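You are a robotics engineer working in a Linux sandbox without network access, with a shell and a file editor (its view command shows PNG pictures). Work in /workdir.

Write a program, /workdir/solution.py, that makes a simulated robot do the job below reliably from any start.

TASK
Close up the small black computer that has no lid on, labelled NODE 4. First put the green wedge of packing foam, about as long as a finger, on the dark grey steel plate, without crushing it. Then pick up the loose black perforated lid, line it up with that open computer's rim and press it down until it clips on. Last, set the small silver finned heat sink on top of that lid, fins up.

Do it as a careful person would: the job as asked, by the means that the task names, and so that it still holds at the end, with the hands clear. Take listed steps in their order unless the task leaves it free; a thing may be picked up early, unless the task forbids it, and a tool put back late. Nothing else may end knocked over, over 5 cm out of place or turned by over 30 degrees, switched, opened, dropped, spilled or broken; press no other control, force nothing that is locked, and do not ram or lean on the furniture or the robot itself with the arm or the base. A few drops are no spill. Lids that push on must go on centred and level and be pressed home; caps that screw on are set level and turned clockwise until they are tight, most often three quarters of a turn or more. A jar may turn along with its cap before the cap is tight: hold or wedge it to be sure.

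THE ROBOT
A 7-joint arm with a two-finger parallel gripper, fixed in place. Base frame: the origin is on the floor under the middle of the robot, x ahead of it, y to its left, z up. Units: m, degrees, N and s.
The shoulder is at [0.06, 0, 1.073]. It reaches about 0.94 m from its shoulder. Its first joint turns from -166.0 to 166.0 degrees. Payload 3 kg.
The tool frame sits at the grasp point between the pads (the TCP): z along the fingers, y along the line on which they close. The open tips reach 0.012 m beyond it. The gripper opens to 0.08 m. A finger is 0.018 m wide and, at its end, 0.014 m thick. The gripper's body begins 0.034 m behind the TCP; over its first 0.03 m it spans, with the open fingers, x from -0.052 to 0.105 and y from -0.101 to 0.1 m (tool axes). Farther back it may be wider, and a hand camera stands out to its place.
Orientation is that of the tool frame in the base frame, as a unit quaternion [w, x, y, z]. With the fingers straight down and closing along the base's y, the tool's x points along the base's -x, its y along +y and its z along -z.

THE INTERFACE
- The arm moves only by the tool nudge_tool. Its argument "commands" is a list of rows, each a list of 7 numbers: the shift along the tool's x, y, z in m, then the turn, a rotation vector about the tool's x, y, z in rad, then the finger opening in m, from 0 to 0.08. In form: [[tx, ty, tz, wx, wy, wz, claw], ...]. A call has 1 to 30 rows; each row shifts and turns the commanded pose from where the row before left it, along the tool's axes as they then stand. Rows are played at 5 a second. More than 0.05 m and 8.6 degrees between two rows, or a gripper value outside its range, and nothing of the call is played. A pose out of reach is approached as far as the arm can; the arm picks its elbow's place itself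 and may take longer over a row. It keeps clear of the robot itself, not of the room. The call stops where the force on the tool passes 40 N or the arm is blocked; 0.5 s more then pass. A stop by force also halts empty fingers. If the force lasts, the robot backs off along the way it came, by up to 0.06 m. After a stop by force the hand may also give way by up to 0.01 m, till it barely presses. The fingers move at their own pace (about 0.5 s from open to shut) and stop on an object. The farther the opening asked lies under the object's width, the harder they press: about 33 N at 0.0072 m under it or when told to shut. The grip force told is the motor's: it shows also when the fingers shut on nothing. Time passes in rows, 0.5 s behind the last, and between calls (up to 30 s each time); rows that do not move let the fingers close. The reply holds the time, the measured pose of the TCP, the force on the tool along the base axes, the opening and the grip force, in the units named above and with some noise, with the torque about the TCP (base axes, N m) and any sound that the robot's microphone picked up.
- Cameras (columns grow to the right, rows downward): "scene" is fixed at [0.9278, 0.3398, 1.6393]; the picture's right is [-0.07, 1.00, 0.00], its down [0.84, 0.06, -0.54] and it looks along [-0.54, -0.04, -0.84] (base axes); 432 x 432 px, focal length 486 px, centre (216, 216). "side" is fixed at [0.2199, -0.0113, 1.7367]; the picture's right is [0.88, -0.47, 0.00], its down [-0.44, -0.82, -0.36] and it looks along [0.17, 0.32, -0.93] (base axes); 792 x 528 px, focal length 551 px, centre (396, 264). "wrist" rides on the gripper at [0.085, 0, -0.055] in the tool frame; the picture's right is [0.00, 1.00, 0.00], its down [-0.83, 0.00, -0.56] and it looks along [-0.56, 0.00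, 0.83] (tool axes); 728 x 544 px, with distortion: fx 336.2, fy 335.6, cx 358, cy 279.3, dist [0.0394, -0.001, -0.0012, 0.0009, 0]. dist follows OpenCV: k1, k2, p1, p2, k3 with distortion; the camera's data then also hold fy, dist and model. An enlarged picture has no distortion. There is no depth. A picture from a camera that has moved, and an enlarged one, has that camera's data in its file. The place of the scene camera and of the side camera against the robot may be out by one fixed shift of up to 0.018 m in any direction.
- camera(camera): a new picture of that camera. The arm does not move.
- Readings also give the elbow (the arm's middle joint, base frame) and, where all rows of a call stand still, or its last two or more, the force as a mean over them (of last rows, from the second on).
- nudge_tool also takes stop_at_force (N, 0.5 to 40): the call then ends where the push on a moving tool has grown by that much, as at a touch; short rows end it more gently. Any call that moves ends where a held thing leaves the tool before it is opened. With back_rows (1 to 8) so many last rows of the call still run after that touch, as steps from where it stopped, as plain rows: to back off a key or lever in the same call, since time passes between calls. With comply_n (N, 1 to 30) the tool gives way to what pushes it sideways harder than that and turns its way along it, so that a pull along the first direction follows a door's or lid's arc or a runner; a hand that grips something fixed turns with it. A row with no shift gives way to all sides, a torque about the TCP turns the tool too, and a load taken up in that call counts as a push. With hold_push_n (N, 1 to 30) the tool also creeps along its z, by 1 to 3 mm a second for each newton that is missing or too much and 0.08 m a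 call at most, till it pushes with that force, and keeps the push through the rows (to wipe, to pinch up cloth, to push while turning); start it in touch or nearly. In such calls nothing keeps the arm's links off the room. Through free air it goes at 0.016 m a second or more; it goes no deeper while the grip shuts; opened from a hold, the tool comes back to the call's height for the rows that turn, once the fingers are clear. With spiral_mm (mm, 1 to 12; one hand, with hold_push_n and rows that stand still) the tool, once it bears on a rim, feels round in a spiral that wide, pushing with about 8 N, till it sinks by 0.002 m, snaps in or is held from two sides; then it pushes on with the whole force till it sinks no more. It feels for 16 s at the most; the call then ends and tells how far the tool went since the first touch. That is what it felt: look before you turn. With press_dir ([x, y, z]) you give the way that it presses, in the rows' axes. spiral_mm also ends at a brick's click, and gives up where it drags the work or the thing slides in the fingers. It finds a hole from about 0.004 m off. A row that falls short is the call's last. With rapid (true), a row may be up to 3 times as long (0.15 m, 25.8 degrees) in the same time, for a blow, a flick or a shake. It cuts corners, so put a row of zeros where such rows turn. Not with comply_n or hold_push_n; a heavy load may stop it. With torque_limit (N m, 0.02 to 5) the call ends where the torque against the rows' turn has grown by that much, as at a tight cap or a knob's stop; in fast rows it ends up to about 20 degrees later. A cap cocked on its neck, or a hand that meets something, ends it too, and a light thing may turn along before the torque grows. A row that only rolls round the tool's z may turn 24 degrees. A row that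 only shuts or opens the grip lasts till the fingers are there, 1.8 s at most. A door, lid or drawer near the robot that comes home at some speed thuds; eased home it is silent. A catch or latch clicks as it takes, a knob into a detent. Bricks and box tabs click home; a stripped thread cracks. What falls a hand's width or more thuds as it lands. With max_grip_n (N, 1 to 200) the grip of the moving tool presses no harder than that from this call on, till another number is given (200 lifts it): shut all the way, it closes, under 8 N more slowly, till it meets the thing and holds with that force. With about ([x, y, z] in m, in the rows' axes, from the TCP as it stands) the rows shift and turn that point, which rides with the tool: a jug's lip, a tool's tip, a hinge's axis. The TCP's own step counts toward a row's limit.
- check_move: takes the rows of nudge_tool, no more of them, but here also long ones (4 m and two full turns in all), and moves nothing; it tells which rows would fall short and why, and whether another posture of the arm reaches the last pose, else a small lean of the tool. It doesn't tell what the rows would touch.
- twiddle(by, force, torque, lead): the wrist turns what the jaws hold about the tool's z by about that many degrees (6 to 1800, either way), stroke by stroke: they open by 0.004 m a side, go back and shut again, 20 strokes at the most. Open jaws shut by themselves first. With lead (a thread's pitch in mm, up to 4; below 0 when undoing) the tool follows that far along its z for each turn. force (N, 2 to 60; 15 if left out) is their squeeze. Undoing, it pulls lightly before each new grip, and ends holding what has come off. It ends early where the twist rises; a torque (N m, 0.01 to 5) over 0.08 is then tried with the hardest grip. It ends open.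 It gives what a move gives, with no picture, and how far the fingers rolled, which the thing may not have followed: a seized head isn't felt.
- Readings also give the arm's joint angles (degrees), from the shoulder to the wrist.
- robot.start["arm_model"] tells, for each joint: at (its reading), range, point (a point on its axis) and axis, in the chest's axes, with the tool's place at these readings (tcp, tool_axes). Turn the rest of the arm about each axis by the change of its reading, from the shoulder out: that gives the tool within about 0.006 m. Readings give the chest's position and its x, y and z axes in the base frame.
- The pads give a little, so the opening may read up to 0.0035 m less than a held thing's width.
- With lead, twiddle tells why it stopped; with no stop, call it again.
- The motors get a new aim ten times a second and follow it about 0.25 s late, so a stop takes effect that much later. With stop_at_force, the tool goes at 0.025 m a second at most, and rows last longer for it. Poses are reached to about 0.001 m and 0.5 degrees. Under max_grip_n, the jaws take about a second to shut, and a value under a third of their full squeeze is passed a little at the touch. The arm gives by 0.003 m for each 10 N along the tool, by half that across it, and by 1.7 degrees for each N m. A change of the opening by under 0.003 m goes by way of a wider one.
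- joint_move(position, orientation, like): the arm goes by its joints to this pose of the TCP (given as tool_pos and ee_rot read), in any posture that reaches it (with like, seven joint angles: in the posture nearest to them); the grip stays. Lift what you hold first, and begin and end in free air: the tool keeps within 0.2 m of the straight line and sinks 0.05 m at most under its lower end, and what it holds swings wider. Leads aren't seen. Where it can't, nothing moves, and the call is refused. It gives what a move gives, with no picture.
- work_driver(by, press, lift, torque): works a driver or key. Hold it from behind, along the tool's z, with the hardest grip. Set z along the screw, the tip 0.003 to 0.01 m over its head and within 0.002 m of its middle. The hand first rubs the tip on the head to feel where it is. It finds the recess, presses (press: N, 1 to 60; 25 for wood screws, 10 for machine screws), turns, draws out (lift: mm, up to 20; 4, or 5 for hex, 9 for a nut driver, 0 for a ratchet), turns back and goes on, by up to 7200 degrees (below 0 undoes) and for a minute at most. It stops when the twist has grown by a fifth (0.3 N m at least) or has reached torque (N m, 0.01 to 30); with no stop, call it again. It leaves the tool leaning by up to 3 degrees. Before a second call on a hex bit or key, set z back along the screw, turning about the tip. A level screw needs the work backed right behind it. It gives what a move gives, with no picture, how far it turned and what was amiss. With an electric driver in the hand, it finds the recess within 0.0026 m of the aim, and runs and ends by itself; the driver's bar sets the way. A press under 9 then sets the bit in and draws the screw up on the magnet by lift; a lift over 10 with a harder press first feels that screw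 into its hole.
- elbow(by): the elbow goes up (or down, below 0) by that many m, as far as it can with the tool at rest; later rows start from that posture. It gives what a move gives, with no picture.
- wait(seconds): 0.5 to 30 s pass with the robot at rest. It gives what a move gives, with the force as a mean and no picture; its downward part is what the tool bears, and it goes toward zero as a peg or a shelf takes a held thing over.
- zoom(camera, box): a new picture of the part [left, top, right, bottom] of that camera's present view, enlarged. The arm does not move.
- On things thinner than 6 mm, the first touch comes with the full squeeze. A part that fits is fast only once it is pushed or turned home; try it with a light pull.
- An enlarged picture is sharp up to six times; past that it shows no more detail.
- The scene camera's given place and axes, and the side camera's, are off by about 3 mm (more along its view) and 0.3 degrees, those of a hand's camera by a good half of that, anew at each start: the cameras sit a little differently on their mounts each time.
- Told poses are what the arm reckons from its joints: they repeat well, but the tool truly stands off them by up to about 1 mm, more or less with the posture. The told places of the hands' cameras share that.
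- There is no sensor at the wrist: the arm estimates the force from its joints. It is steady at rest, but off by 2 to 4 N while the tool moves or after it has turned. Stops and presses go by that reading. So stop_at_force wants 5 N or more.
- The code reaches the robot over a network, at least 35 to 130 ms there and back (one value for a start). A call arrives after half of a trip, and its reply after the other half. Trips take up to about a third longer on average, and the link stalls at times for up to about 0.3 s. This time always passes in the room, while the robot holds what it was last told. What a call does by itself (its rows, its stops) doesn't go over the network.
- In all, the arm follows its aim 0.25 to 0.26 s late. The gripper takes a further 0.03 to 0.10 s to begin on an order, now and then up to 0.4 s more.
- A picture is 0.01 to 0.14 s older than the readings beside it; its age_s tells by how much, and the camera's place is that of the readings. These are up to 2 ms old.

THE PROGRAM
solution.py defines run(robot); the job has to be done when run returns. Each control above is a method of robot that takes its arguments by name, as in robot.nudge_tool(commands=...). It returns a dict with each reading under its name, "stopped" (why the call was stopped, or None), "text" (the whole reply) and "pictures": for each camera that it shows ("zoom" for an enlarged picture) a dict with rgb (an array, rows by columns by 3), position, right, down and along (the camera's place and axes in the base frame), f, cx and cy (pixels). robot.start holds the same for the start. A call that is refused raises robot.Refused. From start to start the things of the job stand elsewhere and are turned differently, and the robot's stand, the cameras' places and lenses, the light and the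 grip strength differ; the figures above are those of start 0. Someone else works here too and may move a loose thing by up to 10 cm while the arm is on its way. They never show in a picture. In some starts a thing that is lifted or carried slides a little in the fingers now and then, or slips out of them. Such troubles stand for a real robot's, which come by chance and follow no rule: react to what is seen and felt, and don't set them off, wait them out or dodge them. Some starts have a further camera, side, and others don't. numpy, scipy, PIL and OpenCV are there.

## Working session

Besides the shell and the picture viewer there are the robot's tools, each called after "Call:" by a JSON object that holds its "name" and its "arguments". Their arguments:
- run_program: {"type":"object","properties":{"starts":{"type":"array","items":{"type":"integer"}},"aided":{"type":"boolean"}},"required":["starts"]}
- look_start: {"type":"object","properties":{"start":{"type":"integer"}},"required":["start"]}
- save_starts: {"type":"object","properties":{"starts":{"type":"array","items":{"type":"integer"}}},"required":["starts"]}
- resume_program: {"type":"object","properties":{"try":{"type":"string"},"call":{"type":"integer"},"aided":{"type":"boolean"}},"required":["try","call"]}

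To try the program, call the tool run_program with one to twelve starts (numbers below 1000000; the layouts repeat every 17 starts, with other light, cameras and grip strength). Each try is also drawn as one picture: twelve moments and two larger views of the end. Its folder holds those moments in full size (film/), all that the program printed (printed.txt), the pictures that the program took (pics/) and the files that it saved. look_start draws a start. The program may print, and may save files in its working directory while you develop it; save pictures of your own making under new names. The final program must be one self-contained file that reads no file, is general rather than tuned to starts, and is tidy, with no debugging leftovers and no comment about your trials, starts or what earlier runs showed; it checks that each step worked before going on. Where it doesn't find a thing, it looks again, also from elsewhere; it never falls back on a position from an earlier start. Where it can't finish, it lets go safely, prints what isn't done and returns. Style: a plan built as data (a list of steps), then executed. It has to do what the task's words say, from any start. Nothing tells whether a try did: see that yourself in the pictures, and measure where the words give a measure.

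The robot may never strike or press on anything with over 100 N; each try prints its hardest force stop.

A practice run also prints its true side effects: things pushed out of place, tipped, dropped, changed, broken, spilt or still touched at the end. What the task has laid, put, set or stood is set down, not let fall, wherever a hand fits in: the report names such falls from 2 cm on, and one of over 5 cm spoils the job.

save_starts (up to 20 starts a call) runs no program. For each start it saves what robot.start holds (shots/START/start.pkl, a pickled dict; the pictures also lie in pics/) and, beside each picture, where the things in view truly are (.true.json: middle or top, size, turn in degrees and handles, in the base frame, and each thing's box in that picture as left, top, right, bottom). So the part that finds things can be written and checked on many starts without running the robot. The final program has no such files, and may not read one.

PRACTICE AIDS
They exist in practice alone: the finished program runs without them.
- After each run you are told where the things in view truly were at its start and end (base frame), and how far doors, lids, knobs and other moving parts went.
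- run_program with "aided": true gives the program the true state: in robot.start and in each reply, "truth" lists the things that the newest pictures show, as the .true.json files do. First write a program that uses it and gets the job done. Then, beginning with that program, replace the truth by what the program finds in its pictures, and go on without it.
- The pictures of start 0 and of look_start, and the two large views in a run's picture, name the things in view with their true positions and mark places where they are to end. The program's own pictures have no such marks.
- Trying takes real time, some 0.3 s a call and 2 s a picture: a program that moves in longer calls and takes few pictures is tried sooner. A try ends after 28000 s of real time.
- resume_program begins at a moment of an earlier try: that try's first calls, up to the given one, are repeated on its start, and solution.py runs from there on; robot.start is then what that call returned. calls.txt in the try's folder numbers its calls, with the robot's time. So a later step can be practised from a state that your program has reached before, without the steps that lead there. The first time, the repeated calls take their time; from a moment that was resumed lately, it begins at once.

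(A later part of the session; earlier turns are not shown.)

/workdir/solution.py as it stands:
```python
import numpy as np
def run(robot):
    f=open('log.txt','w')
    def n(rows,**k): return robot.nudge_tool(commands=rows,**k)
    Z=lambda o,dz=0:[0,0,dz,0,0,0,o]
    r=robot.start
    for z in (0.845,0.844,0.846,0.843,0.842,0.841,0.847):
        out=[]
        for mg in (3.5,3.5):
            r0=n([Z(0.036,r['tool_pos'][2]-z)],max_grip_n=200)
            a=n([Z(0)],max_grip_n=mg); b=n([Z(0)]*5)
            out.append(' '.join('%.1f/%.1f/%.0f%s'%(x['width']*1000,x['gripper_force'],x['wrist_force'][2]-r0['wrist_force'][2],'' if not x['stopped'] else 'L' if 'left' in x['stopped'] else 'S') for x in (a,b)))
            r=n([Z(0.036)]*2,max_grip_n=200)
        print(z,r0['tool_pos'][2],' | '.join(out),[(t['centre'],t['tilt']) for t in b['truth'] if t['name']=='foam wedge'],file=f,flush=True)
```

```bash
cd /workdir && cat build.sh && wc -l src/*.py && cat src/b_act.py | sed -n 1,420p
```

```text
#!/bin/bash
# ./build.sh [final | extra dev files...]
cd /workdir
if [ "$1" = final ]; then cat src/a_see.py src/b_act.py > solution.py; else cat src/a_see.py src/b_act.py src/z_dev.py "$@" > solution.py; fi
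python3 -m py_compile solution.py && (python3 -m pyflakes solution.py 2>/dev/null; wc -l solution.py)
  486 src/a_see.py
  756 src/b_act.py
   74 src/z_dev.py
 1316 total


# ---------------------------------------------------------------------------------- the arm

class Setback(Exception):
    """Something did not go as meant; the step has to start over."""


FINGERTIP = 0.012                  # how far the tips reach beyond the TCP
FINGER = (0.018, 0.014)            # a fingertip's width and thickness
PALM = 0.034                       # how far the gripper's body lies behind the TCP
PALM_OUTLINE = np.array([(x, y, -PALM) for x in (-0.03, 0.03) for y in (-0.1, -0.05, 0.05, 0.1)]
                        + [(0.105, y, -PALM) for y in (-0.025, 0.025)])
WIDE_OPEN = 0.08
IDLE_SQUEEZE = 0.35                # the most that fingers at rest read with nothing between them
WRIST_BEHIND, WRIST_INWARD, WRIST_REACH = 0.207, 0.088, 0.714
TWIST_RANGE = (-110.0, 200.0)      # the hand's yaw against the direction from the shoulder
# Edges of a finger's dark pad in the tool frame (mm, y counted from the pad's face): two ends and
# the direction to the brighter side. They show where the wrist camera really sits.
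PAD_EDGES = np.array([[(8.03, 1.17, 9.75), (7.58, 7.3, 10.29), (1, 0, 1)],
                      [(8.97, 9.42, 5.06), (9.21, 9.37, -6.99), (0, 1, 0)],
                      [(5.7, 8.06, -6.28), (-6.59, 7.97, -6.39), (0, 1, 0)],
                      [(-8.76, 2.22, -5.72), (-8.43, 8.29, -6.07), (-1, 0, -1)],
                      [(-8.81, 0.21, -7.77), (-8.43, -0.03, -0.85), (0, -1, 0)]]) / 1000


def fingers_down(yaw):
    """Tool axes with the fingers straight down and the wrist camera looking toward yaw."""
    return turn(yaw * UP) @ np.diag([-1.0, 1.0, -1.0])


def raised(pose, height):
    return Pose(pose.p + height * UP, pose.R)


class Arm:
    """Moves, grips and pictures in terms of poses."""

    def __init__(self, robot):
        self.robot = robot
        start = robot.start
        self.shoulder = (np.array(start["chest position"])
                         + np.array(start["arm_model"]["point"][0]) @ np.array(start["chest axes"]))
        self.opening = WIDE_OPEN
        self.holding = self.held_width = self.pose = None
        self.heard = ""
        self._note(start)
        wrist = start["pictures"].get("wrist") or robot.camera(camera="wrist")["pictures"]["wrist"]
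        self.tool_from_lens = View(wrist).pose.inverse().carry(self.pose)
        self.lens_shift, self.cast = np.zeros(3), 0.0

    def _note(self, reply):
        w, x, y, z = reply["ee_rot"]
        self.came_from = self.pose
        self.pose = Pose(np.array(reply["tool_pos"]), Rotation.from_quat([x, y, z, w]).as_matrix())
        self.width, self.squeeze, self.joints = reply["width"], reply["gripper_force"], reply["joint angles"]
        self.heard += str(reply.get("heard") or "")
        stopped = reply.get("stopped")
        if self.holding and ("left the tool" in (stopped or "") or not self.feels_load()):
            raise Setback(f"the fingers lost their hold on the {self.holding.name}")
        return stopped

    def feels_load(self):
        return self.squeeze > IDLE_SQUEEZE and abs(self.width - self.held_width) < 0.004

    # ---- looking

    def look(self):
        """A view from the wrist, with the fingers blanked out."""
        view = self.bare_look().balance(self.cast)
        for side in (1, -1):
            view.hide(self.pose.place([
                (flank * x, side * (self.width / 2 + y), z) for flank in (1, -1)
                for x, y, z in ((0.0105, -0.001, 0.0135), (0.0105, 0.015, 0.0135),
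                                (0.012, -0.001, -0.036), (0.012, 0.03, -0.036))]))
        return view

    def bare_look(self):
        view = View(self.robot.camera(camera="wrist")["pictures"]["wrist"])
        self.pose = view.pose.carry(self.tool_from_lens)
        view.eye = view.eye + self.pose.R @ self.lens_shift
        return view

    def find_lens(self, views):
        """Correct the wrist camera's place, in these views too, by where it sees the finger pads."""
        edges = np.concatenate([(PAD_EDGES + np.outer((1, 1, 0), (0, self.width / 2, 0))) * (1, side, 1)
                                for side in (1, -1)])
        points = np.linspace(edges[:, 0], edges[:, 1], 8, axis=1).reshape(-1, 3)
        bright = unit(np.repeat(edges[:, 2], 8, axis=0))

        def model(view, shift):
            tool = view.pose.carry(self.tool_from_lens)
            return tool.place(points - shift), bright @ tool.R.T, True

        shift, share = fit_edges(views, model, (0.003,) * 3, (16, 10, 6, 3))
        if share < 0.5:
            raise Setback("the wrist camera does not make out the finger pads")
        self.lens_shift = self.lens_shift + shift
        for view in views:
            view.eye = view.eye + view.pose.carry(self.tool_from_lens).R @ shift

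    # ---- poses

    def bearing(self, point):
        return np.degrees(np.arctan2(*(point - self.shoulder)[1::-1]))

    def around(self, bearing, radius, z):
        return at_height(self.shoulder + radius * turn(bearing * UP)[:, 0], z)

    def twist(self, pose):
        low = np.mean(TWIST_RANGE) - 180
        return (pose.yaw + 180 - self.bearing(pose.p) - low) % 360 + low

    def can_reach(self, places):
        return (np.abs(apart(places, self.shoulder) - 0.55) < 0.35) & (places[..., 0] > -0.15)

    def hand(self, point, yaw):
        """The fingers-down pose at point, leaning outward no more than the reach demands."""
        outward = unit((point - self.shoulder) * (1, 1, 0))
        for lean in np.arange(0.0, 24.0, 0.5):
            swing = turn(lean * np.cross(outward, UP))
            wrist = point + swing @ (WRIST_BEHIND * UP - WRIST_INWARD * outward)
            if np.linalg.norm(wrist - self.shoulder) <= WRIST_REACH:
                break
        return Pose(point, swing @ fingers_down(yaw))

    def strain(self, pose):
        """0 for a pose in the middle of the last joint's range, over 1 beyond its ends."""
        return abs(self.twist(pose) - np.mean(TWIST_RANGE)) / (np.ptp(TWIST_RANGE) / 2)

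    # ---- moving

    def play(self, steps, **options):
        """Play steps (shift and turn in the tool's axes); returns why they stopped, if they did."""
        rows = [[*map(float, step), float(self.opening)] for step in steps]
        for first in range(0, len(rows), 30):
            stopped = self._note(self.robot.nudge_tool(commands=rows[first:first + 30], **options))
            if stopped:
                return stopped
        return None

    def follow(self, points, axes, pace, **options):
        """Go through closely spaced poses in rows no longer than pace."""
        turns = Rotation.from_matrix(axes[:-1].transpose(0, 2, 1) @ axes[1:]).magnitude()
        lengths = np.linalg.norm(np.diff(points, axis=0), axis=1)
        effort = np.r_[0, np.cumsum(np.maximum(lengths / pace, np.degrees(turns) / 7) + 1e-9)]
        marks = np.linspace(0, effort[-1], int(np.ceil(effort[-1])) + 1)
        poses = [Pose(np.array([np.interp(mark, effort, column) for column in points.T]), R)
                 for mark, R in zip(marks, Slerp(effort, Rotation.from_matrix(axes))(marks).as_matrix())]
        steps = [a.inverse().carry(b) for a, b in zip(poses, poses[1:])]
        rows = [(*step.p, *Rotation.from_matrix(step.R).as_rotvec()) for step in steps]
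        return self.play(rows + [np.zeros(6)], **options)

    def line(self, goal, pace=0.02, **options):
        return self.follow(np.array([self.pose.p, goal.p]), np.array([self.pose.R, goal.R]), pace, **options)

    def go(self, goal, tolerance=0.002, pace=0.02):
        """Go straight to a pose in free air and make sure that the hand is there."""
        for _ in range(3):
            if self.line(goal, pace):
                raise Setback("the hand met something on its way")
            if apart(self.pose.p, goal.p) < tolerance and abs(self.pose.p[2] - goal.p[2]) < 0.002:
                return
        if np.linalg.norm(self.pose.p - goal.p) > tolerance + 0.004:
            raise Setback("the hand does not get where it has to")

    def feel_down(self, goal):
        """Go down to goal, the last part slowly; True if the hand touched something on the way."""
        near = raised(goal, 0.012)
        if self.pose.p[2] > near.p[2] + 0.004 and self.line(near, 0.003, stop_at_force=6):
            return True
        return bool(self.line(goal, 0.001, stop_at_force=6))

    def swing(self, goal, floor):
        """Go round the base to goal, never lower than floor(places) between the two ends."""
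        ends = [(self.bearing(pose.p), apart(pose.p, self.shoulder), pose.p[2], self.twist(pose),
                 *np.degrees(Rotation.from_matrix(pose.R @ fingers_down(pose.yaw + 180).T).as_rotvec()))
                for pose in (self.pose, goal)]
        path = np.linspace(*ends, 60)
        points = np.array([self.around(*row[:3]) for row in path])
        points[:, 2] = np.maximum(points[:, 2], floor(points))
        axes = np.array([turn(row[4:]) @ fingers_down(row[0] + row[3]) for row in path])
        if self.follow(np.r_[[self.pose.p], points, [goal.p]], np.r_[axes[:1], axes, axes[-1:]], 0.03):
            raise Setback("the hand met something on its way")
        if np.linalg.norm(self.pose.p - goal.p) > 0.003:
            self.go(goal)

    def unwind(self, z):
        """Work close to the base swings the elbow aside; bring it back over the hand."""
        bearing = self.bearing(self.pose.p)
        if abs(self.joints[0] - bearing) < 35:
            return
        self.line(Pose(at_height(self.pose.p, z), self.pose.R), 0.04)
        point = self.around(bearing, max(0.42, apart(self.pose.p, self.shoulder)), z)
        x, y, z, w = Rotation.from_matrix(self.pose.R).as_quat().tolist()
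        like = [float(bearing), 20, 0, 110, 0, 50, -float(self.twist(self.pose))]
        self._note(self.robot.joint_move(position=point.tolist(), orientation=[w, x, y, z], like=like))

    def push(self, force, rows=6, **options):
        """Stand still and push along the fingers with that force."""
        self.play([np.zeros(6)] * rows, hold_push_n=force, **options)

    def grip(self, opening):
        """Close to that opening and let the fingers come to rest."""
        self.opening = opening
        self.play([np.zeros(6)] * 5)

    def still_holds(self):
        """Whether the load is felt in any of a few readings at rest."""
        thing, self.holding = self.holding, None
        for _ in range(3):
            self.play([np.zeros(6)])
            if self.feels_load():
                self.holding = thing
                break
        return self.holding is not None

    def release(self, opening):
        self.holding, self.opening = None, min(opening, WIDE_OPEN)
        self.play([np.zeros(6)] * 2)


# ---------------------------------------------------------------------------------- the job

LID_DEPTH = 0.0045                 # what the clipped lid adds to the computer's height
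FOAM_OPENINGS = (0.042, 0.034, 0.027, 0.019, 0.013)    # the fingers close on foam by these steps
FOAM_FELT = 0.7                    # and stop as soon as they press on it that hard
CLIP_FORCE = 24
OVER_BENCH, OVER_MAT = 0.033, 0.022    # room left under the hand and its load on the way
# How far a thing may be off, along and about its own axes, when its outline is fitted.
LOOSE = (0.005, 0.005, 0.005, 5, 5, 3)
LEVEL = (0.005, 0.005, 0.005, 0.01, 0.01, 3)
STANDING = (0.004, 0.004, 0.0003, 0.01, 0.01, 1)
PINCHED = (0.005, 0.0003, 0.003, 0.5, 8, 0.5)


class Job:
    """What is known of the bench in this run, and the actions of the plan."""

    def __init__(self, robot):
        self.robot, self.arm = robot, Arm(robot)
        self.cameras = [name for name in ("scene", "side") if name in robot.start["pictures"]]
        self.middle = None         # of the work, where the scene camera points
        self.bench = None          # height of its top
        self.mat = None
        self.case = None           # the open computer, its x axis pointing away from its free end
        self.last_seen = {}        # poses by the things' names
        self.in_hand = None        # pose of the held thing in the tool frame

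    # ---- heights and room

    @property
    def rim(self):
        return self.case.p[2] + CASE.shape.height / 2

    @property
    def mat_top(self):
        return self.case.p[2] - CASE.shape.height / 2

    def over_case(self, places, margin=0.0):
        return CASE.shape.covers(self.case.inverse().place(places), margin)

    def ground(self, places, margin=0.002):
        """The height of the bench, the mat or the open computer's rim under these places, with
        the mat and the computer taken to be larger by the margin."""
        return np.where(self.over_case(places, margin), self.rim,
                        np.where(self.mat.gap(places) < margin, self.mat_top, self.bench))

    def fingertips(self, hand, opening):
        """The corners of both fingertips."""
        return hand.place([(x * FINGER[0] / 2, side * (opening / 2 + y), FINGERTIP)
                           for x in (1, -1) for side in (1, -1) for y in (0, FINGER[1])])

    def crowding(self, hand, opening):
        """How many points of the hand would be in the mat or in what stands on it."""
        tips, palm = self.fingertips(hand, opening), hand.place(PALM_OUTLINE)
        return ((tips[:, 2] < self.ground(tips) - 0.006).sum()
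                + ((self.mat.gap(palm) < -0.015) & (palm[:, 2] < self.rim + 2 * LID_DEPTH)).sum())

    def best_hand(self, point, yaws, opening):
        """Of the hands at point with these yaws, the one with the most room and the least strain."""
        def cost(hand):
            strain = self.arm.strain(hand)
            return 100 * (strain > 1) + self.crowding(hand, opening) + strain / 2
        return min((self.arm.hand(point, yaw) for yaw in yaws), key=cost)

    def porch(self):
        """A place on the open bench in front of the computer: between the two there is only mat."""
        ways = [self.case.p + np.outer(np.arange(0, 0.5, 0.005), side * self.case.R[:, 1]) for side in (1, -1)]
        way = min(ways, key=lambda places: apart(places[30], self.arm.shoulder))
        return at_height(way[np.argmax(self.mat.gap(way) > 0.11)], self.bench)

    def cruise(self, places):
        """The lowest height at which the hand and its load pass safely over these places."""
        if self.case is None:
            return self.bench + 0.13
        depth = FINGERTIP
        if self.arm.holding:
            depth = max(depth, self.in_hand.place(self.arm.holding.shape.vertices)[:, 2].max())
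        return depth + np.interp(self.mat.gap(places), (0.06, 0.11), (self.rim + OVER_MAT, self.bench + OVER_BENCH))

    def travel(self, goal):
        if not self.arm.holding and apart(goal.p, self.arm.pose.p) > 0.12:
            self.arm.unwind(self.bench + 0.2)
        self.arm.swing(goal, self.cruise)

    def pass_porch(self, axes):
        """Loads go to and from the computer this way, and so never over the other devices."""
        porch = self.porch()
        self.travel(Pose(at_height(porch, self.cruise(porch)), axes))

    def back_off(self, height):
        self.arm.line(raised(self.arm.pose, height))

    # ---- finding things

    def levels(self):
        """The heights on which a loose thing may have come to lie."""
        return self.bench, self.mat_top, self.rim + LID_DEPTH / 2

    def may_lie(self, view, places, level):
        """Whether a thing seen at these places can be lying on that level."""
        behind_case = self.over_case(view.aim(self.rim + 0.005, places)) & (level < self.rim)
        return ((self.ground(places, -0.015) < level + 0.005) & (self.ground(places, 0.015) > level - 0.005)
                & ~behind_case)

    def sightings(self, thing, camera):
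        """Rough poses of a thing in a new picture of a camera, the likeliest first."""
        view = self.look() if camera == "wrist" else View(self.robot.camera(camera=camera)["pictures"][camera])
        if thing is SINK:
            found = self.sink_sightings(view, camera)
        elif thing is CASE:
            found = spot(view, CASE, self.bench + 0.035, self.arm.can_reach, 0.0)
        else:
            found = spot(view, thing, self.bench + thing.shape.height / 2, self.on_bench, 0.0)
        return [(view, pose) for score, pose in found[:2] if score > thing.enough]

    def on_bench(self, places):
        return self.arm.can_reach(places) & (self.mat.gap(places) > 0)

    def sink_sightings(self, view, camera):
        """Fins show only in enlarged pictures: go through the bench patch by patch, beginning
        where something small differs from its surroundings."""
        places = grid(UP * (self.bench + SINK.shape.height / 2), 1.0, 0.005)
        colours = np.where(self.on_bench(places)[..., None], view.colours(places), np.nan)
        tone = coolness(colours) + np.abs(darkness(colours) - local_mean(darkness(colours), 20)) / 3
        odd = local_mean(tone, 5) - local_mean(tone, 20)
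        found = []
        for place in peaks(places, odd / (local_mean(np.abs(odd), 30) + 0.005), 0.1, 24):
            patch = view
            if camera != "wrist":
                half = min(0.12 / view.grain(place), 100)
                middle = np.clip(view.pixels(place), half, np.array(view.rgb.shape[1::-1]) - half - 1)
                box = [int(edge) for edge in (*(middle - half), *(middle + half))]
                patch = View(self.robot.zoom(camera=camera, box=box)["pictures"]["zoom"])
            found.append(spot_sink(patch, place, 0.11))
            if found[-1][0] > SINK.enough + 0.1:
                break
        return sorted(found, key=lambda entry: -entry[0])

    def leads(self, thing):
        """Where to look for a thing: where it was last seen, then wherever a camera shows
        something like it, with the arm in one place after another."""
        if thing.name in self.last_seen:
            yield None, self.last_seen[thing.name]
        for camera in self.cameras:
            yield from self.sightings(thing, camera)
        if thing in (WEDGE, LID, SINK):
            yield None, self.case
        bearing = self.arm.bearing(self.middle)
        for aside, radius in ((45, 0.45), (0, 0.4), (-45, 0.45), (-25, 0.68), (25, 0.68)):
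            self.travel(self.arm.hand(self.arm.around(bearing + aside, radius, self.bench + 0.2), bearing + aside))
            for camera in self.cameras + ["wrist"]:
                yield from self.sightings(thing, camera)

    def find(self, thing, measure):
        """Bring the hand over a thing and return its pose as measure(view, guess) gives it."""
        tried = []
        for _, guess in self.leads(thing):
            if sum(apart(guess.p, place) < 0.04 for place in tried) > 1:
                continue
            tried.append(guess.p)
            for aside, rise in ((0, 0.02), (90, 0.04)) if self.arm.holding else ((0, 0.055), (90, 0.07)):
                point = at_height(guess.p, self.cruise(guess.p) + rise)
                self.travel(self.best_hand(point, guess.yaw + aside + np.array([0, 180]), WIDE_OPEN))
                pose = measure(self.look(), guess)
                if pose:
                    self.last_seen[thing.name] = pose
                    return pose
        raise Setback(f"the {thing.name} is nowhere to be seen")

    def close_in(self, thing, measure, grasp):
        """Hover just over a thing, following it if it has been moved. Returns its pose and the
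        hand that grasp(pose) gives for it."""
        self.arm.opening = WIDE_OPEN
        pose = self.find(thing, measure)
        for _ in range(6):
            hand = grasp(pose)
            top = max(pose.place(thing.shape.vertices)[:, 2].max(),
                      self.ground(self.fingertips(hand, WIDE_OPEN), 0.01).max(),
                      self.rim - PALM if self.mat.gap(pose.p) < 0.11 else self.bench)
            hover = Pose(at_height(hand.p, top + FINGERTIP + 0.018), hand.R)
            self.travel(hover)
            before, pose = pose, measure(self.look(), pose)
            if pose is None:
                pose = self.find(thing, measure)
                continue
            self.last_seen[thing.name] = pose
            hand = grasp(pose)
            if apart(pose.p, before.p) < 0.008 and hand.R[:, 0] @ hover.R[:, 0] > 0.97:
                self.arm.go(Pose(at_height(hand.p, hover.p[2]), hand.R))
                return pose, hand
        raise Setback(f"the {thing.name} does not stay where it was seen")

    def measure_plate(self, view, guess):
        seed = Pose(at_height(guess.p, self.bench + PLATE.shape.height / 2), guess.R)
        score, pose = search([view], PLATE, [seed], 0.04, 0.0, yaw=12)
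        return pose if score > PLATE.enough else None

    def measure_wedge(self, view, guess):
```

```bash
cd /workdir && cat src/b_act.py | sed -n 420,900p; cat src/z_dev.py
```

```text
    def measure_wedge(self, view, guess):
        """The foam is only a little greener than the mat, so the mat's green is taken out of the
        picture wherever it is the backdrop."""
        places = grid(at_height(guess.p, self.bench), 0.3, 0.01)
        mat = places[self.mat.gap(places) < 0.025]
        case = self.case.place(CASE.shape.vertices)
        backdrop = view.silhouette(np.r_[mat, mat + (self.mat_top - self.bench) * UP, case]) & ~view.silhouette(case)
        view.balance(0.8 * MAT_GREEN * backdrop)
        seeds = []
        for level in self.levels():
            places = grid(at_height(guess.p, level + 0.007), 0.15, 0.004)
            foam = local_mean(foam_colour(view.colours(places)), 6) > 0.6
            seeds += list(places[foam & self.may_lie(view, places, level)])
        if not seeds:
            return None
        score, pose = max((search([view], WEDGE, [Pose(seed, turn((roll, 0, 0))) for seed in seeds],
                                  0.005, 0.004, tilt=8, count=400) for roll in (0, 90, 180, 270)),
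                          key=lambda entry: entry[0])
        return pose if score > WEDGE.enough else None

    def measure_lid(self, view, guess):
        def nearby(places):
            return (apart(places, guess.p) < 0.15) & (self.mat.gap(places) > -0.02)
        seeds = [pose for _, pose in spot(view, LID, self.bench + 0.005, nearby, 0.01, 2)]
        if not seeds:
            return None
        score, pose = search([view], LID, seeds, 0.008, 0.012, yaw=12, tilt=14, count=500)
        share, pose = refine([view], LID.shape, pose, LOOSE, (14, 8, 4, 3))
        return pose if min(score, share) > LID.enough else None

    def measure_sink(self, view, guess):
        levels = self.levels() if self.mat.gap(guess.p) < 0.1 else [self.bench]
        score, pose = max((spot_sink(view, at_height(guess.p, level + SINK.shape.height / 2), 0.13)
                           for level in levels), key=lambda entry: entry[0])
        return pose if score > SINK.enough else None

    # ---- holding things

    @property
    def load(self):
        return self.arm.pose.carry(self.in_hand)

    def look(self):
        """A view from the wrist, with the load blanked out."""
        view = self.arm.look()
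        if self.arm.holding:
            vertices = self.arm.holding.shape.vertices
            view.hide(self.load.place(vertices + 0.001 * np.sign(vertices)))
        return view

    def take(self, thing, pose):
        """Note that the closed fingers hold the thing, which is at pose."""
        self.arm.holding, self.arm.held_width = thing, self.arm.width
        self.in_hand = self.arm.pose.inverse().carry(pose)

    def lift(self):
        self.arm.line(raised(self.arm.pose, max(0.0, self.cruise(self.arm.pose.p) - self.arm.pose.p[2])), 0.01)

    def set_down(self, hand):
        """Lower the load until it touches or the hand is at that pose, let go and draw back."""
        thing, self.arm.holding = self.arm.holding, None
        self.arm.feel_down(hand)
        self.last_seen[thing.name] = self.load
        self.arm.release(self.arm.width + 0.022)
        self.back_off(0.065)

    # ---- getting one's bearings

    def measure_bench(self):
        """Its height follows from two wrist pictures taken a little apart."""
        arm, scene = self.arm, View(self.robot.start["pictures"]["scene"])
        heights = arm.shoulder[2] - np.arange(0.15, 0.45, 0.004)
        self.middle = scene.aim(np.median(heights))
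        bearing, z = arm.bearing(self.middle), max(arm.pose.p[2], arm.shoulder[2] - 0.07)
        radius = np.clip(apart(self.middle, arm.shoulder), 0.45, 0.6)
        views = []
        for aside in (-9, 9):
            arm.swing(arm.hand(arm.around(bearing + aside, radius, z), bearing), lambda _: z)
            views.append(arm.bare_look())
        arm.find_lens(views)
        z, agreement = surface_height(views, arm.around(bearing, radius + 0.03, 0), heights)
        if agreement < 0.3:
            raise Setback("the bench top cannot be made out")
        self.bench = z

    def measure_case(self):
        for wide, guess in self.leads(CASE):
            point = at_height(guess.p, self.bench + 0.15)
            self.travel(min((self.arm.hand(point, guess.yaw + half) for half in (0, 180)), key=self.arm.strain))
            view = self.arm.look()
            score, case = search([view], CASE, [guess], 0.02, 0.012, count=500)
            if score < CASE.enough:
                continue
            self.arm.cast += green_cast(view, case)
            beyond = grid(np.array([CASE.shape.length / 2 + 0.03, 0, -CASE.shape.height / 2]), 0.012, 0.004)
            ahead, behind = ((greenness(view.colours(case.place(beyond * (end, 1, 1)))) > 0.02).sum()
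                             for end in (1, -1))
            if ahead > behind:
                case = Pose(case.p, turn(180 * UP) @ case.R)
            views = []
            for height in (0.11, 0.075):
                self.arm.swing(self.arm.hand(case.p + height * UP, case.yaw), lambda _: self.bench)
                views.append(self.arm.look())
            _, case = search(views, CASE, [case], 0.004, 0.004, yaw=3)
            share, case = refine(views, CASE.shape, case, LEVEL)
            if share > 0.4:
                self.case, self.mat = case, self.mat or Mat(wide, guess, case.p)
                return
        raise Setback("the open computer is nowhere to be seen")

    # ---- the foam wedge

    def wedge_grasp(self, wedge):
        """Over the wedge's thick part, with the fingertips just clear of what it lies on."""
        hand = self.best_hand(wedge.p + 0.008 * UP, wedge.yaw + np.array([0, 180]), FOAM_OPENINGS[0])
        tips = self.fingertips(hand, FOAM_OPENINGS[0])
        return raised(hand, (self.ground(tips) + 0.0015 - tips[:, 2]).max())

    def pick_wedge(self):
        arm = self.arm
        self.last_seen.setdefault(WEDGE.name, self.case)
        wedge, hand = self.close_in(WEDGE, self.measure_wedge, self.wedge_grasp)
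        arm.release(FOAM_OPENINGS[0])
        if arm.feel_down(hand):
            self.back_off(0.002)
        for opening in FOAM_OPENINGS[1:]:
            arm.grip(opening)
            if arm.squeeze > FOAM_FELT:
                self.take(WEDGE, wedge)
                self.lift()
                return
        raise Setback("the fingers missed the foam wedge")

    def lay_wedge(self):
        arm = self.arm
        if self.mat.gap(arm.pose.p) < 0:
            self.pass_porch(arm.pose.R)
        plate = self.find(PLATE, self.measure_plate)
        depth = max(self.in_hand.p[2] + WEDGE.shape.height / 2 - 0.004, FINGERTIP + 0.002)
        hand = arm.hand(plate.p + (PLATE.shape.height / 2 + depth) * UP, arm.pose.yaw + 180)
        self.travel(raised(hand, 0.014))
        self.set_down(hand)

    def check_wedge(self):
        self.arm.release(WIDE_OPEN)
        view = self.look()
        wedge = self.measure_wedge(view, self.last_seen[WEDGE.name])
        plate = self.measure_plate(view, self.last_seen[PLATE.name])
        if not (wedge and plate):
            raise Setback("the foam wedge is not to be seen on the plate")
        if not PLATE.shape.covers(plate.inverse().place(wedge.place(WEDGE.shape.vertices))).all():
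            raise Setback("the foam wedge is not wholly on the plate")

    # ---- the lid

    def lid_grasp(self, lid):
        point = lid.p + (FINGERTIP - LID.shape.height / 2) * UP
        return self.best_hand(point, lid.yaw + np.array([0, 180]), WIDE_OPEN)

    def pick_lid(self):
        arm = self.arm
        lid, hand = self.close_in(LID, self.measure_lid, self.lid_grasp)
        if not arm.feel_down(raised(hand, -0.006)) or arm.pose.p[2] > hand.p[2] + 0.006:
            raise Setback("the fingers do not come down beside the lid")
        arm.grip(0.0)
        if abs(arm.width - LID.shape.width) > 0.005:
            raise Setback("the fingers missed the lid")
        self.take(LID, arm.pose.carry(Pose((FINGERTIP - LID.shape.height / 2) * UP, fingers_down(0).T)))
        self.lift()
        self.check_lid_held()

    def check_lid_held(self):
        """Measure how the lid sits in the fingers now."""
        view = self.arm.look()
        view.hide(self.case.place(np.minimum(CASE.shape.vertices[:4] * (0.93, 0.93, 1), (0, 1, 1))))
        share, lid = 0, None
        for pitch in (0, 12, -12, 24, -24):
            for slide in (0, 0.009, -0.009, 0.018, -0.018):
                if share < 0.85:
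                    seed = self.in_hand.carry(Pose(np.array([slide, 0, 0]), turn((0, pitch, 0))))
                    fit = refine([view], LID.shape, self.arm.pose.carry(seed), PINCHED, (24, 12, 6, 3))
                    share, lid = max((share, lid), fit, key=lambda entry: entry[0])
        if share < 0.5:
            raise Setback("the lid cannot be made out in the fingers")
        self.take(LID, lid)

    def seat(self):
        """The hand that puts the held lid squarely on the rim."""
        lid = Pose(at_height(self.case.p, self.rim + LID.shape.height / 2), self.case.R)
        return lid.carry(self.in_hand.inverse())

    def press_lid_on(self):
        arm = self.arm
        if not self.over_case(arm.pose.p):
            self.pass_porch(self.seat().R)
        self.travel(raised(self.seat(), 0.024))
        self.check_lid_held()
        share, case = refine([self.look()], CASE.shape, self.case, STANDING, (12, 6, 3))
        if share < 0.5:
            self.put_aside()
            self.measure_case()
            raise Setback("the open computer was not where it had been")
        self.case = case
        arm.go(raised(self.seat(), 0.007), 0.0008)
        arm.heard = ""
        arm.feel_down(raised(self.seat(), -0.005))
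        arm.push(CLIP_FORCE)
        arm.push(2)
        if "snap" not in arm.heard and "click" not in arm.heard:
            raise Setback("the lid did not snap in")
        self.back_off(0.0008)
        arm.release(WIDE_OPEN)
        self.back_off(0.05)

    def measure_closed_case(self, view):
        score, box = search([view], CLOSED, [raised(self.case, LID.shape.height / 2)], 0.03, 0.0, yaw=10)
        share, box = refine([view], CLOSED.shape, box, STANDING)
        if score < CLOSED.enough or share < 0.65:
            raise Setback("the computer is not to be seen with its lid flush")
        self.case = Pose(at_height(box.p, self.case.p[2]), box.R)

    def check_lid(self):
        """The computer must now be a plain black box that shows nothing of its green board."""
        self.travel(self.arm.hand(self.case.p + 0.075 * UP, self.case.yaw))
        view = self.look()
        self.measure_closed_case(view)
        if search([view], CASE, [self.case], 0.002, 0.0, yaw=1, count=60)[0] > CASE.enough:
            raise Setback("the computer is still open")

    # ---- the heat sink

    def sink_grasp(self, sink):
        """On the flat outer fins, unless only the other way round leaves the hand room."""
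        point = sink.p + (FINGERTIP + 0.0025 - SINK.shape.height / 2) * UP
        hands = [self.best_hand(point, sink.yaw + quarter + np.array([0, 180]), 0.048) for quarter in (0, 90)]
        return min(hands, key=lambda hand: self.crowding(hand, 0.048))

    def pick_sink(self):
        arm = self.arm
        sink, hand = self.close_in(SINK, self.measure_sink, self.sink_grasp)
        arm.release(0.048)
        arm.feel_down(hand)
        if arm.pose.p[2] > hand.p[2] + 0.005:
            raise Setback("the fingers do not come down beside the heat sink")
        arm.grip(0.0)
        if abs(arm.width - SINK.shape.width) > 0.005:
            raise Setback("the fingers missed the heat sink")
        self.take(SINK, sink)
        self.lift()

    def perch(self):
        """The hand that stands the held heat sink on the middle of the lid."""
        point = at_height(self.case.p, self.rim + LID_DEPTH + SINK.shape.height / 2)
        hands = [Pose(point, turn(quarter * UP) @ self.case.R).carry(self.in_hand.inverse())
                 for quarter in (0, 90, 180, 270)]
        return min(hands, key=lambda pose: pose.R[:, 0] @ self.case.R[:, 0])

    def set_sink_down(self):
        if not self.over_case(self.arm.pose.p):
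            self.pass_porch(self.perch().R)
        self.travel(raised(self.perch(), 0.019))
        self.measure_closed_case(self.look())
        self.arm.go(raised(self.perch(), 0.008))
        self.set_down(raised(self.perch(), -0.006))

    def check_sink(self):
        sink = self.measure_sink(self.look(), self.case)
        if not (sink and sink.p[2] > self.rim and self.over_case(sink.place(SINK.shape.vertices)).all()):
            raise Setback("the heat sink does not stand on the lid with its fins up")

    # ---- setbacks and ending

    def recover(self):
        """Take stock after a setback: keep what is still held, and get the hand clear."""
        arm, thing = self.arm, self.arm.holding
        way_back = arm.came_from.p - arm.pose.p
        if thing and not arm.still_holds():
            overrun = unit(way_back) * min(np.linalg.norm(way_back), 0.08)
            self.last_seen[thing.name] = Pose(self.load.p + overrun, self.load.R)
            arm.holding = None
        if not arm.holding:
            arm.release(arm.width + 0.015)
        if self.bench is not None:
            self.lift()

    def put_aside(self):
        """Set the load, if there is one, on the open bench."""
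        if self.arm.holding:
            self.pass_porch(self.arm.pose.R)
            self.set_down(Pose(self.porch() + (FINGERTIP - 0.003) * UP, self.arm.pose.R))

    def withdraw(self):
        if self.case is not None:
            self.travel(Pose(self.porch() + 0.22 * UP, self.arm.pose.R))


# ---------------------------------------------------------------------------------- the plan

# fetch takes the step's thing into the hand; it is left out of a new try while the thing is held.
Step = namedtuple("Step", "what fetch actions tries")

PLAN = [
    Step("measure the bench", None, [Job.measure_bench], 3),
    Step("find the open computer", None, [Job.measure_case], 2),
    Step("put the foam wedge on the steel plate", Job.pick_wedge, [Job.lay_wedge, Job.check_wedge], 8),
    Step("clip the lid onto the open computer", Job.pick_lid, [Job.press_lid_on], 10),
    Step("see that the lid is on", None, [Job.check_lid], 3),
    Step("set the heat sink on the lid, fins up", Job.pick_sink, [Job.set_sink_down, Job.check_sink], 8),
    Step("take the hand away", None, [Job.withdraw], 2),
]
GIVE_UP = Step("let go and take the hand away", None, [Job.put_aside, Job.withdraw], 3)


def carry_out(job, step):
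    """Run a step, over again after each setback; True once it went through."""
    for attempt in range(step.tries):
        try:
            if attempt or step is GIVE_UP:
                job.recover()
            if step.fetch and not job.arm.holding:
                step.fetch(job)
            for action in step.actions:
                action(job)
            return True
        except (Setback, job.robot.Refused) as setback:
            print(f"Setback while trying to {step.what}: {setback}")
    return False


def run(robot):
    job = Job(robot)
    for number, step in enumerate(PLAN):
        if not carry_out(job, step):
            carry_out(job, GIVE_UP)
            print("Not done: " + "; ".join(left.what for left in PLAN[number:]) + ".")
            return
    print("Done: the wedge is on the plate, the lid is clipped on and the heat sink stands on it.")


# ======================= DEV HARNESS (not part of the final program) =======================
import json as _json, time as _time, traceback as _tb, functools as _ft
np.set_printoptions(precision=4, suppress=True, linewidth=220)
_LOG = open("log.txt", "w"); _PICS = []; _S = {}; _J = {}
def _log(*x): print(*x, file=_LOG, flush=True)
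def _fmt(x):
    if isinstance(x, Pose): return "Pose(%s yaw %.1f tilt %.1f)" % (x.p, x.yaw, x.tilt)
    if isinstance(x, Thing): return x.name
    if isinstance(x, (tuple, list)): return "[" + ", ".join(_fmt(y) for y in x[:4]) + "]"
    if isinstance(x, (float, np.floating)): return "%.4f" % x
    if isinstance(x, (View, Job, Arm, Prism)) or callable(x): return "."
    return str(x)
_N = {'W': 'foam wedge', 'L': 'black computer lid', 'C': 'studded computer', 'H': 'heat sink', 'P': 'steel plate'}
def _truth(r):
    ch = []
    for k in 'WCLHP':
        c = [t for t in r.get('truth') or [] if t['name'] == _N[k]]
        if k == 'L' and c: c = [t for t in c if not (abs(t['centre'][2] - 0.831) < 0.002 and 0.15 < np.linalg.norm(np.array(t['centre'][:2]) - _S['C'][:2]) < 0.22)]
        if k == 'C' and c: c = [t for t in c if np.linalg.norm(np.array(t['centre'][:2]) - _S.get('C', _S['W'])[:2]) < 0.13]
        if not c: continue
        t = c[0]; v = np.array([*t['centre'], t['yaw'], t['tilt']])
        if k not in _S or np.abs(v - _S[k]).max() > 1e-4: ch.append(f"{k}={v.tolist()}")
        _S[k] = v
    return ch
class _Robot:
    def __init__(s, r): s.r = r; s.start = dict(r.start); s.Refused = r.Refused; s.n = 0; _log('start', *_truth(r.start))
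    def __getattr__(s, name):
        def f(**k):
            r = getattr(s.r, name)(**k); s.n += 1
            if name in ('camera', 'zoom'):
                ch = _truth(r); a = _J['job'].arm
                _log('  #%d' % s.n, name, k, *ch)
                _PICS.append(dict(n=s.n, tag=[f.name for f in _tb.extract_stack() if f.name in Job.__dict__], p=a.pose.p.tolist(), R=a.pose.R.tolist(), w=a.width, lens=a.lens_shift.tolist(), cast=float(a.cast), hold=a.holding and a.holding.name, S={k: v.tolist() for k, v in _S.items()}))
                _json.dump(_PICS, open('pics.json', 'w'))
            else:
                o = {a: b for a, b in k.items() if a != 'commands'}
                _log('  #%d' % s.n, r['clock'], name[:5], len(k.get('commands', [])), o or '', r['tool_pos'], 'F', r['wrist_force'], 'w', r['width'], r['gripper_force'], 'q', [round(x) for x in r['joint angles']], (r['stopped'] or '')[-45:], r.get('heard') or '', 'OOR' if 'out of reach' in r['text'] else '', *_truth(r))
                _J['clock'] = r['clock']
            return r
        return f
def _wrap(fn, name):
    @_ft.wraps(fn)
    def g(*a, **k):
        t = _time.process_time(); _J['d'] = _J.get('d', 0) + (name in ('spot', 'spot_sink'))
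        try: r = fn(*a, **k)
        finally: _J['d'] -= name in ('spot', 'spot_sink')
        if not _J['d']: _log(name, *[x.name for x in a if isinstance(x, Thing)], '->', _fmt(r), 't%.1f' % (_time.process_time() - t))
        return r
    return g
for _n in ('search', 'spot', 'refine', 'spot_sink', 'surface_height'): globals()[_n] = _wrap(globals()[_n], _n)
_init = Job.__init__
def _i(s, r): _init(s, r); _J['job'] = s
Job.__init__ = _i
def _act(fn):
    def g(job):
        _log('==', fn.__name__)
        try: fn(job)
        except Exception as e: _log('!!', repr(e)); raise
    return g
PLAN = [s._replace(fetch=s.fetch and _act(s.fetch), actions=[_act(a) for a in s.actions]) for s in PLAN]
Job.recover = _act(Job.recover)
for _n in ('measure_wedge', 'measure_lid', 'measure_sink'): setattr(Job, _n, _wrap(getattr(Job, _n), _n))
_run = run
def run(robot):
    r = _Robot(robot); _J['robot'] = r
    if 'dev_setup' in globals(): dev_setup(r)
    _run(r)
    j = _J['job']; a = j.arm
    import pickle; pickle.dump(dict(bench=j.bench, case=j.case and tuple(j.case), mat=j.mat and j.mat.outline, middle=j.middle), open('job.pkl', 'wb'))
    print('clock', _J['clock'], 'calls', r.n, 'bench %.4f' % j.bench, 'lens', a.lens_shift * 1000)
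    b = a.bearing(a.pose.p)
    a.line(Pose(a.around(b, 0.45, 1.1), turn((b + 120) * UP) @ turn((0, -30, 0)) @ np.diag([-1., 1, -1])), 0.04); robot.camera(camera='wrist')
```

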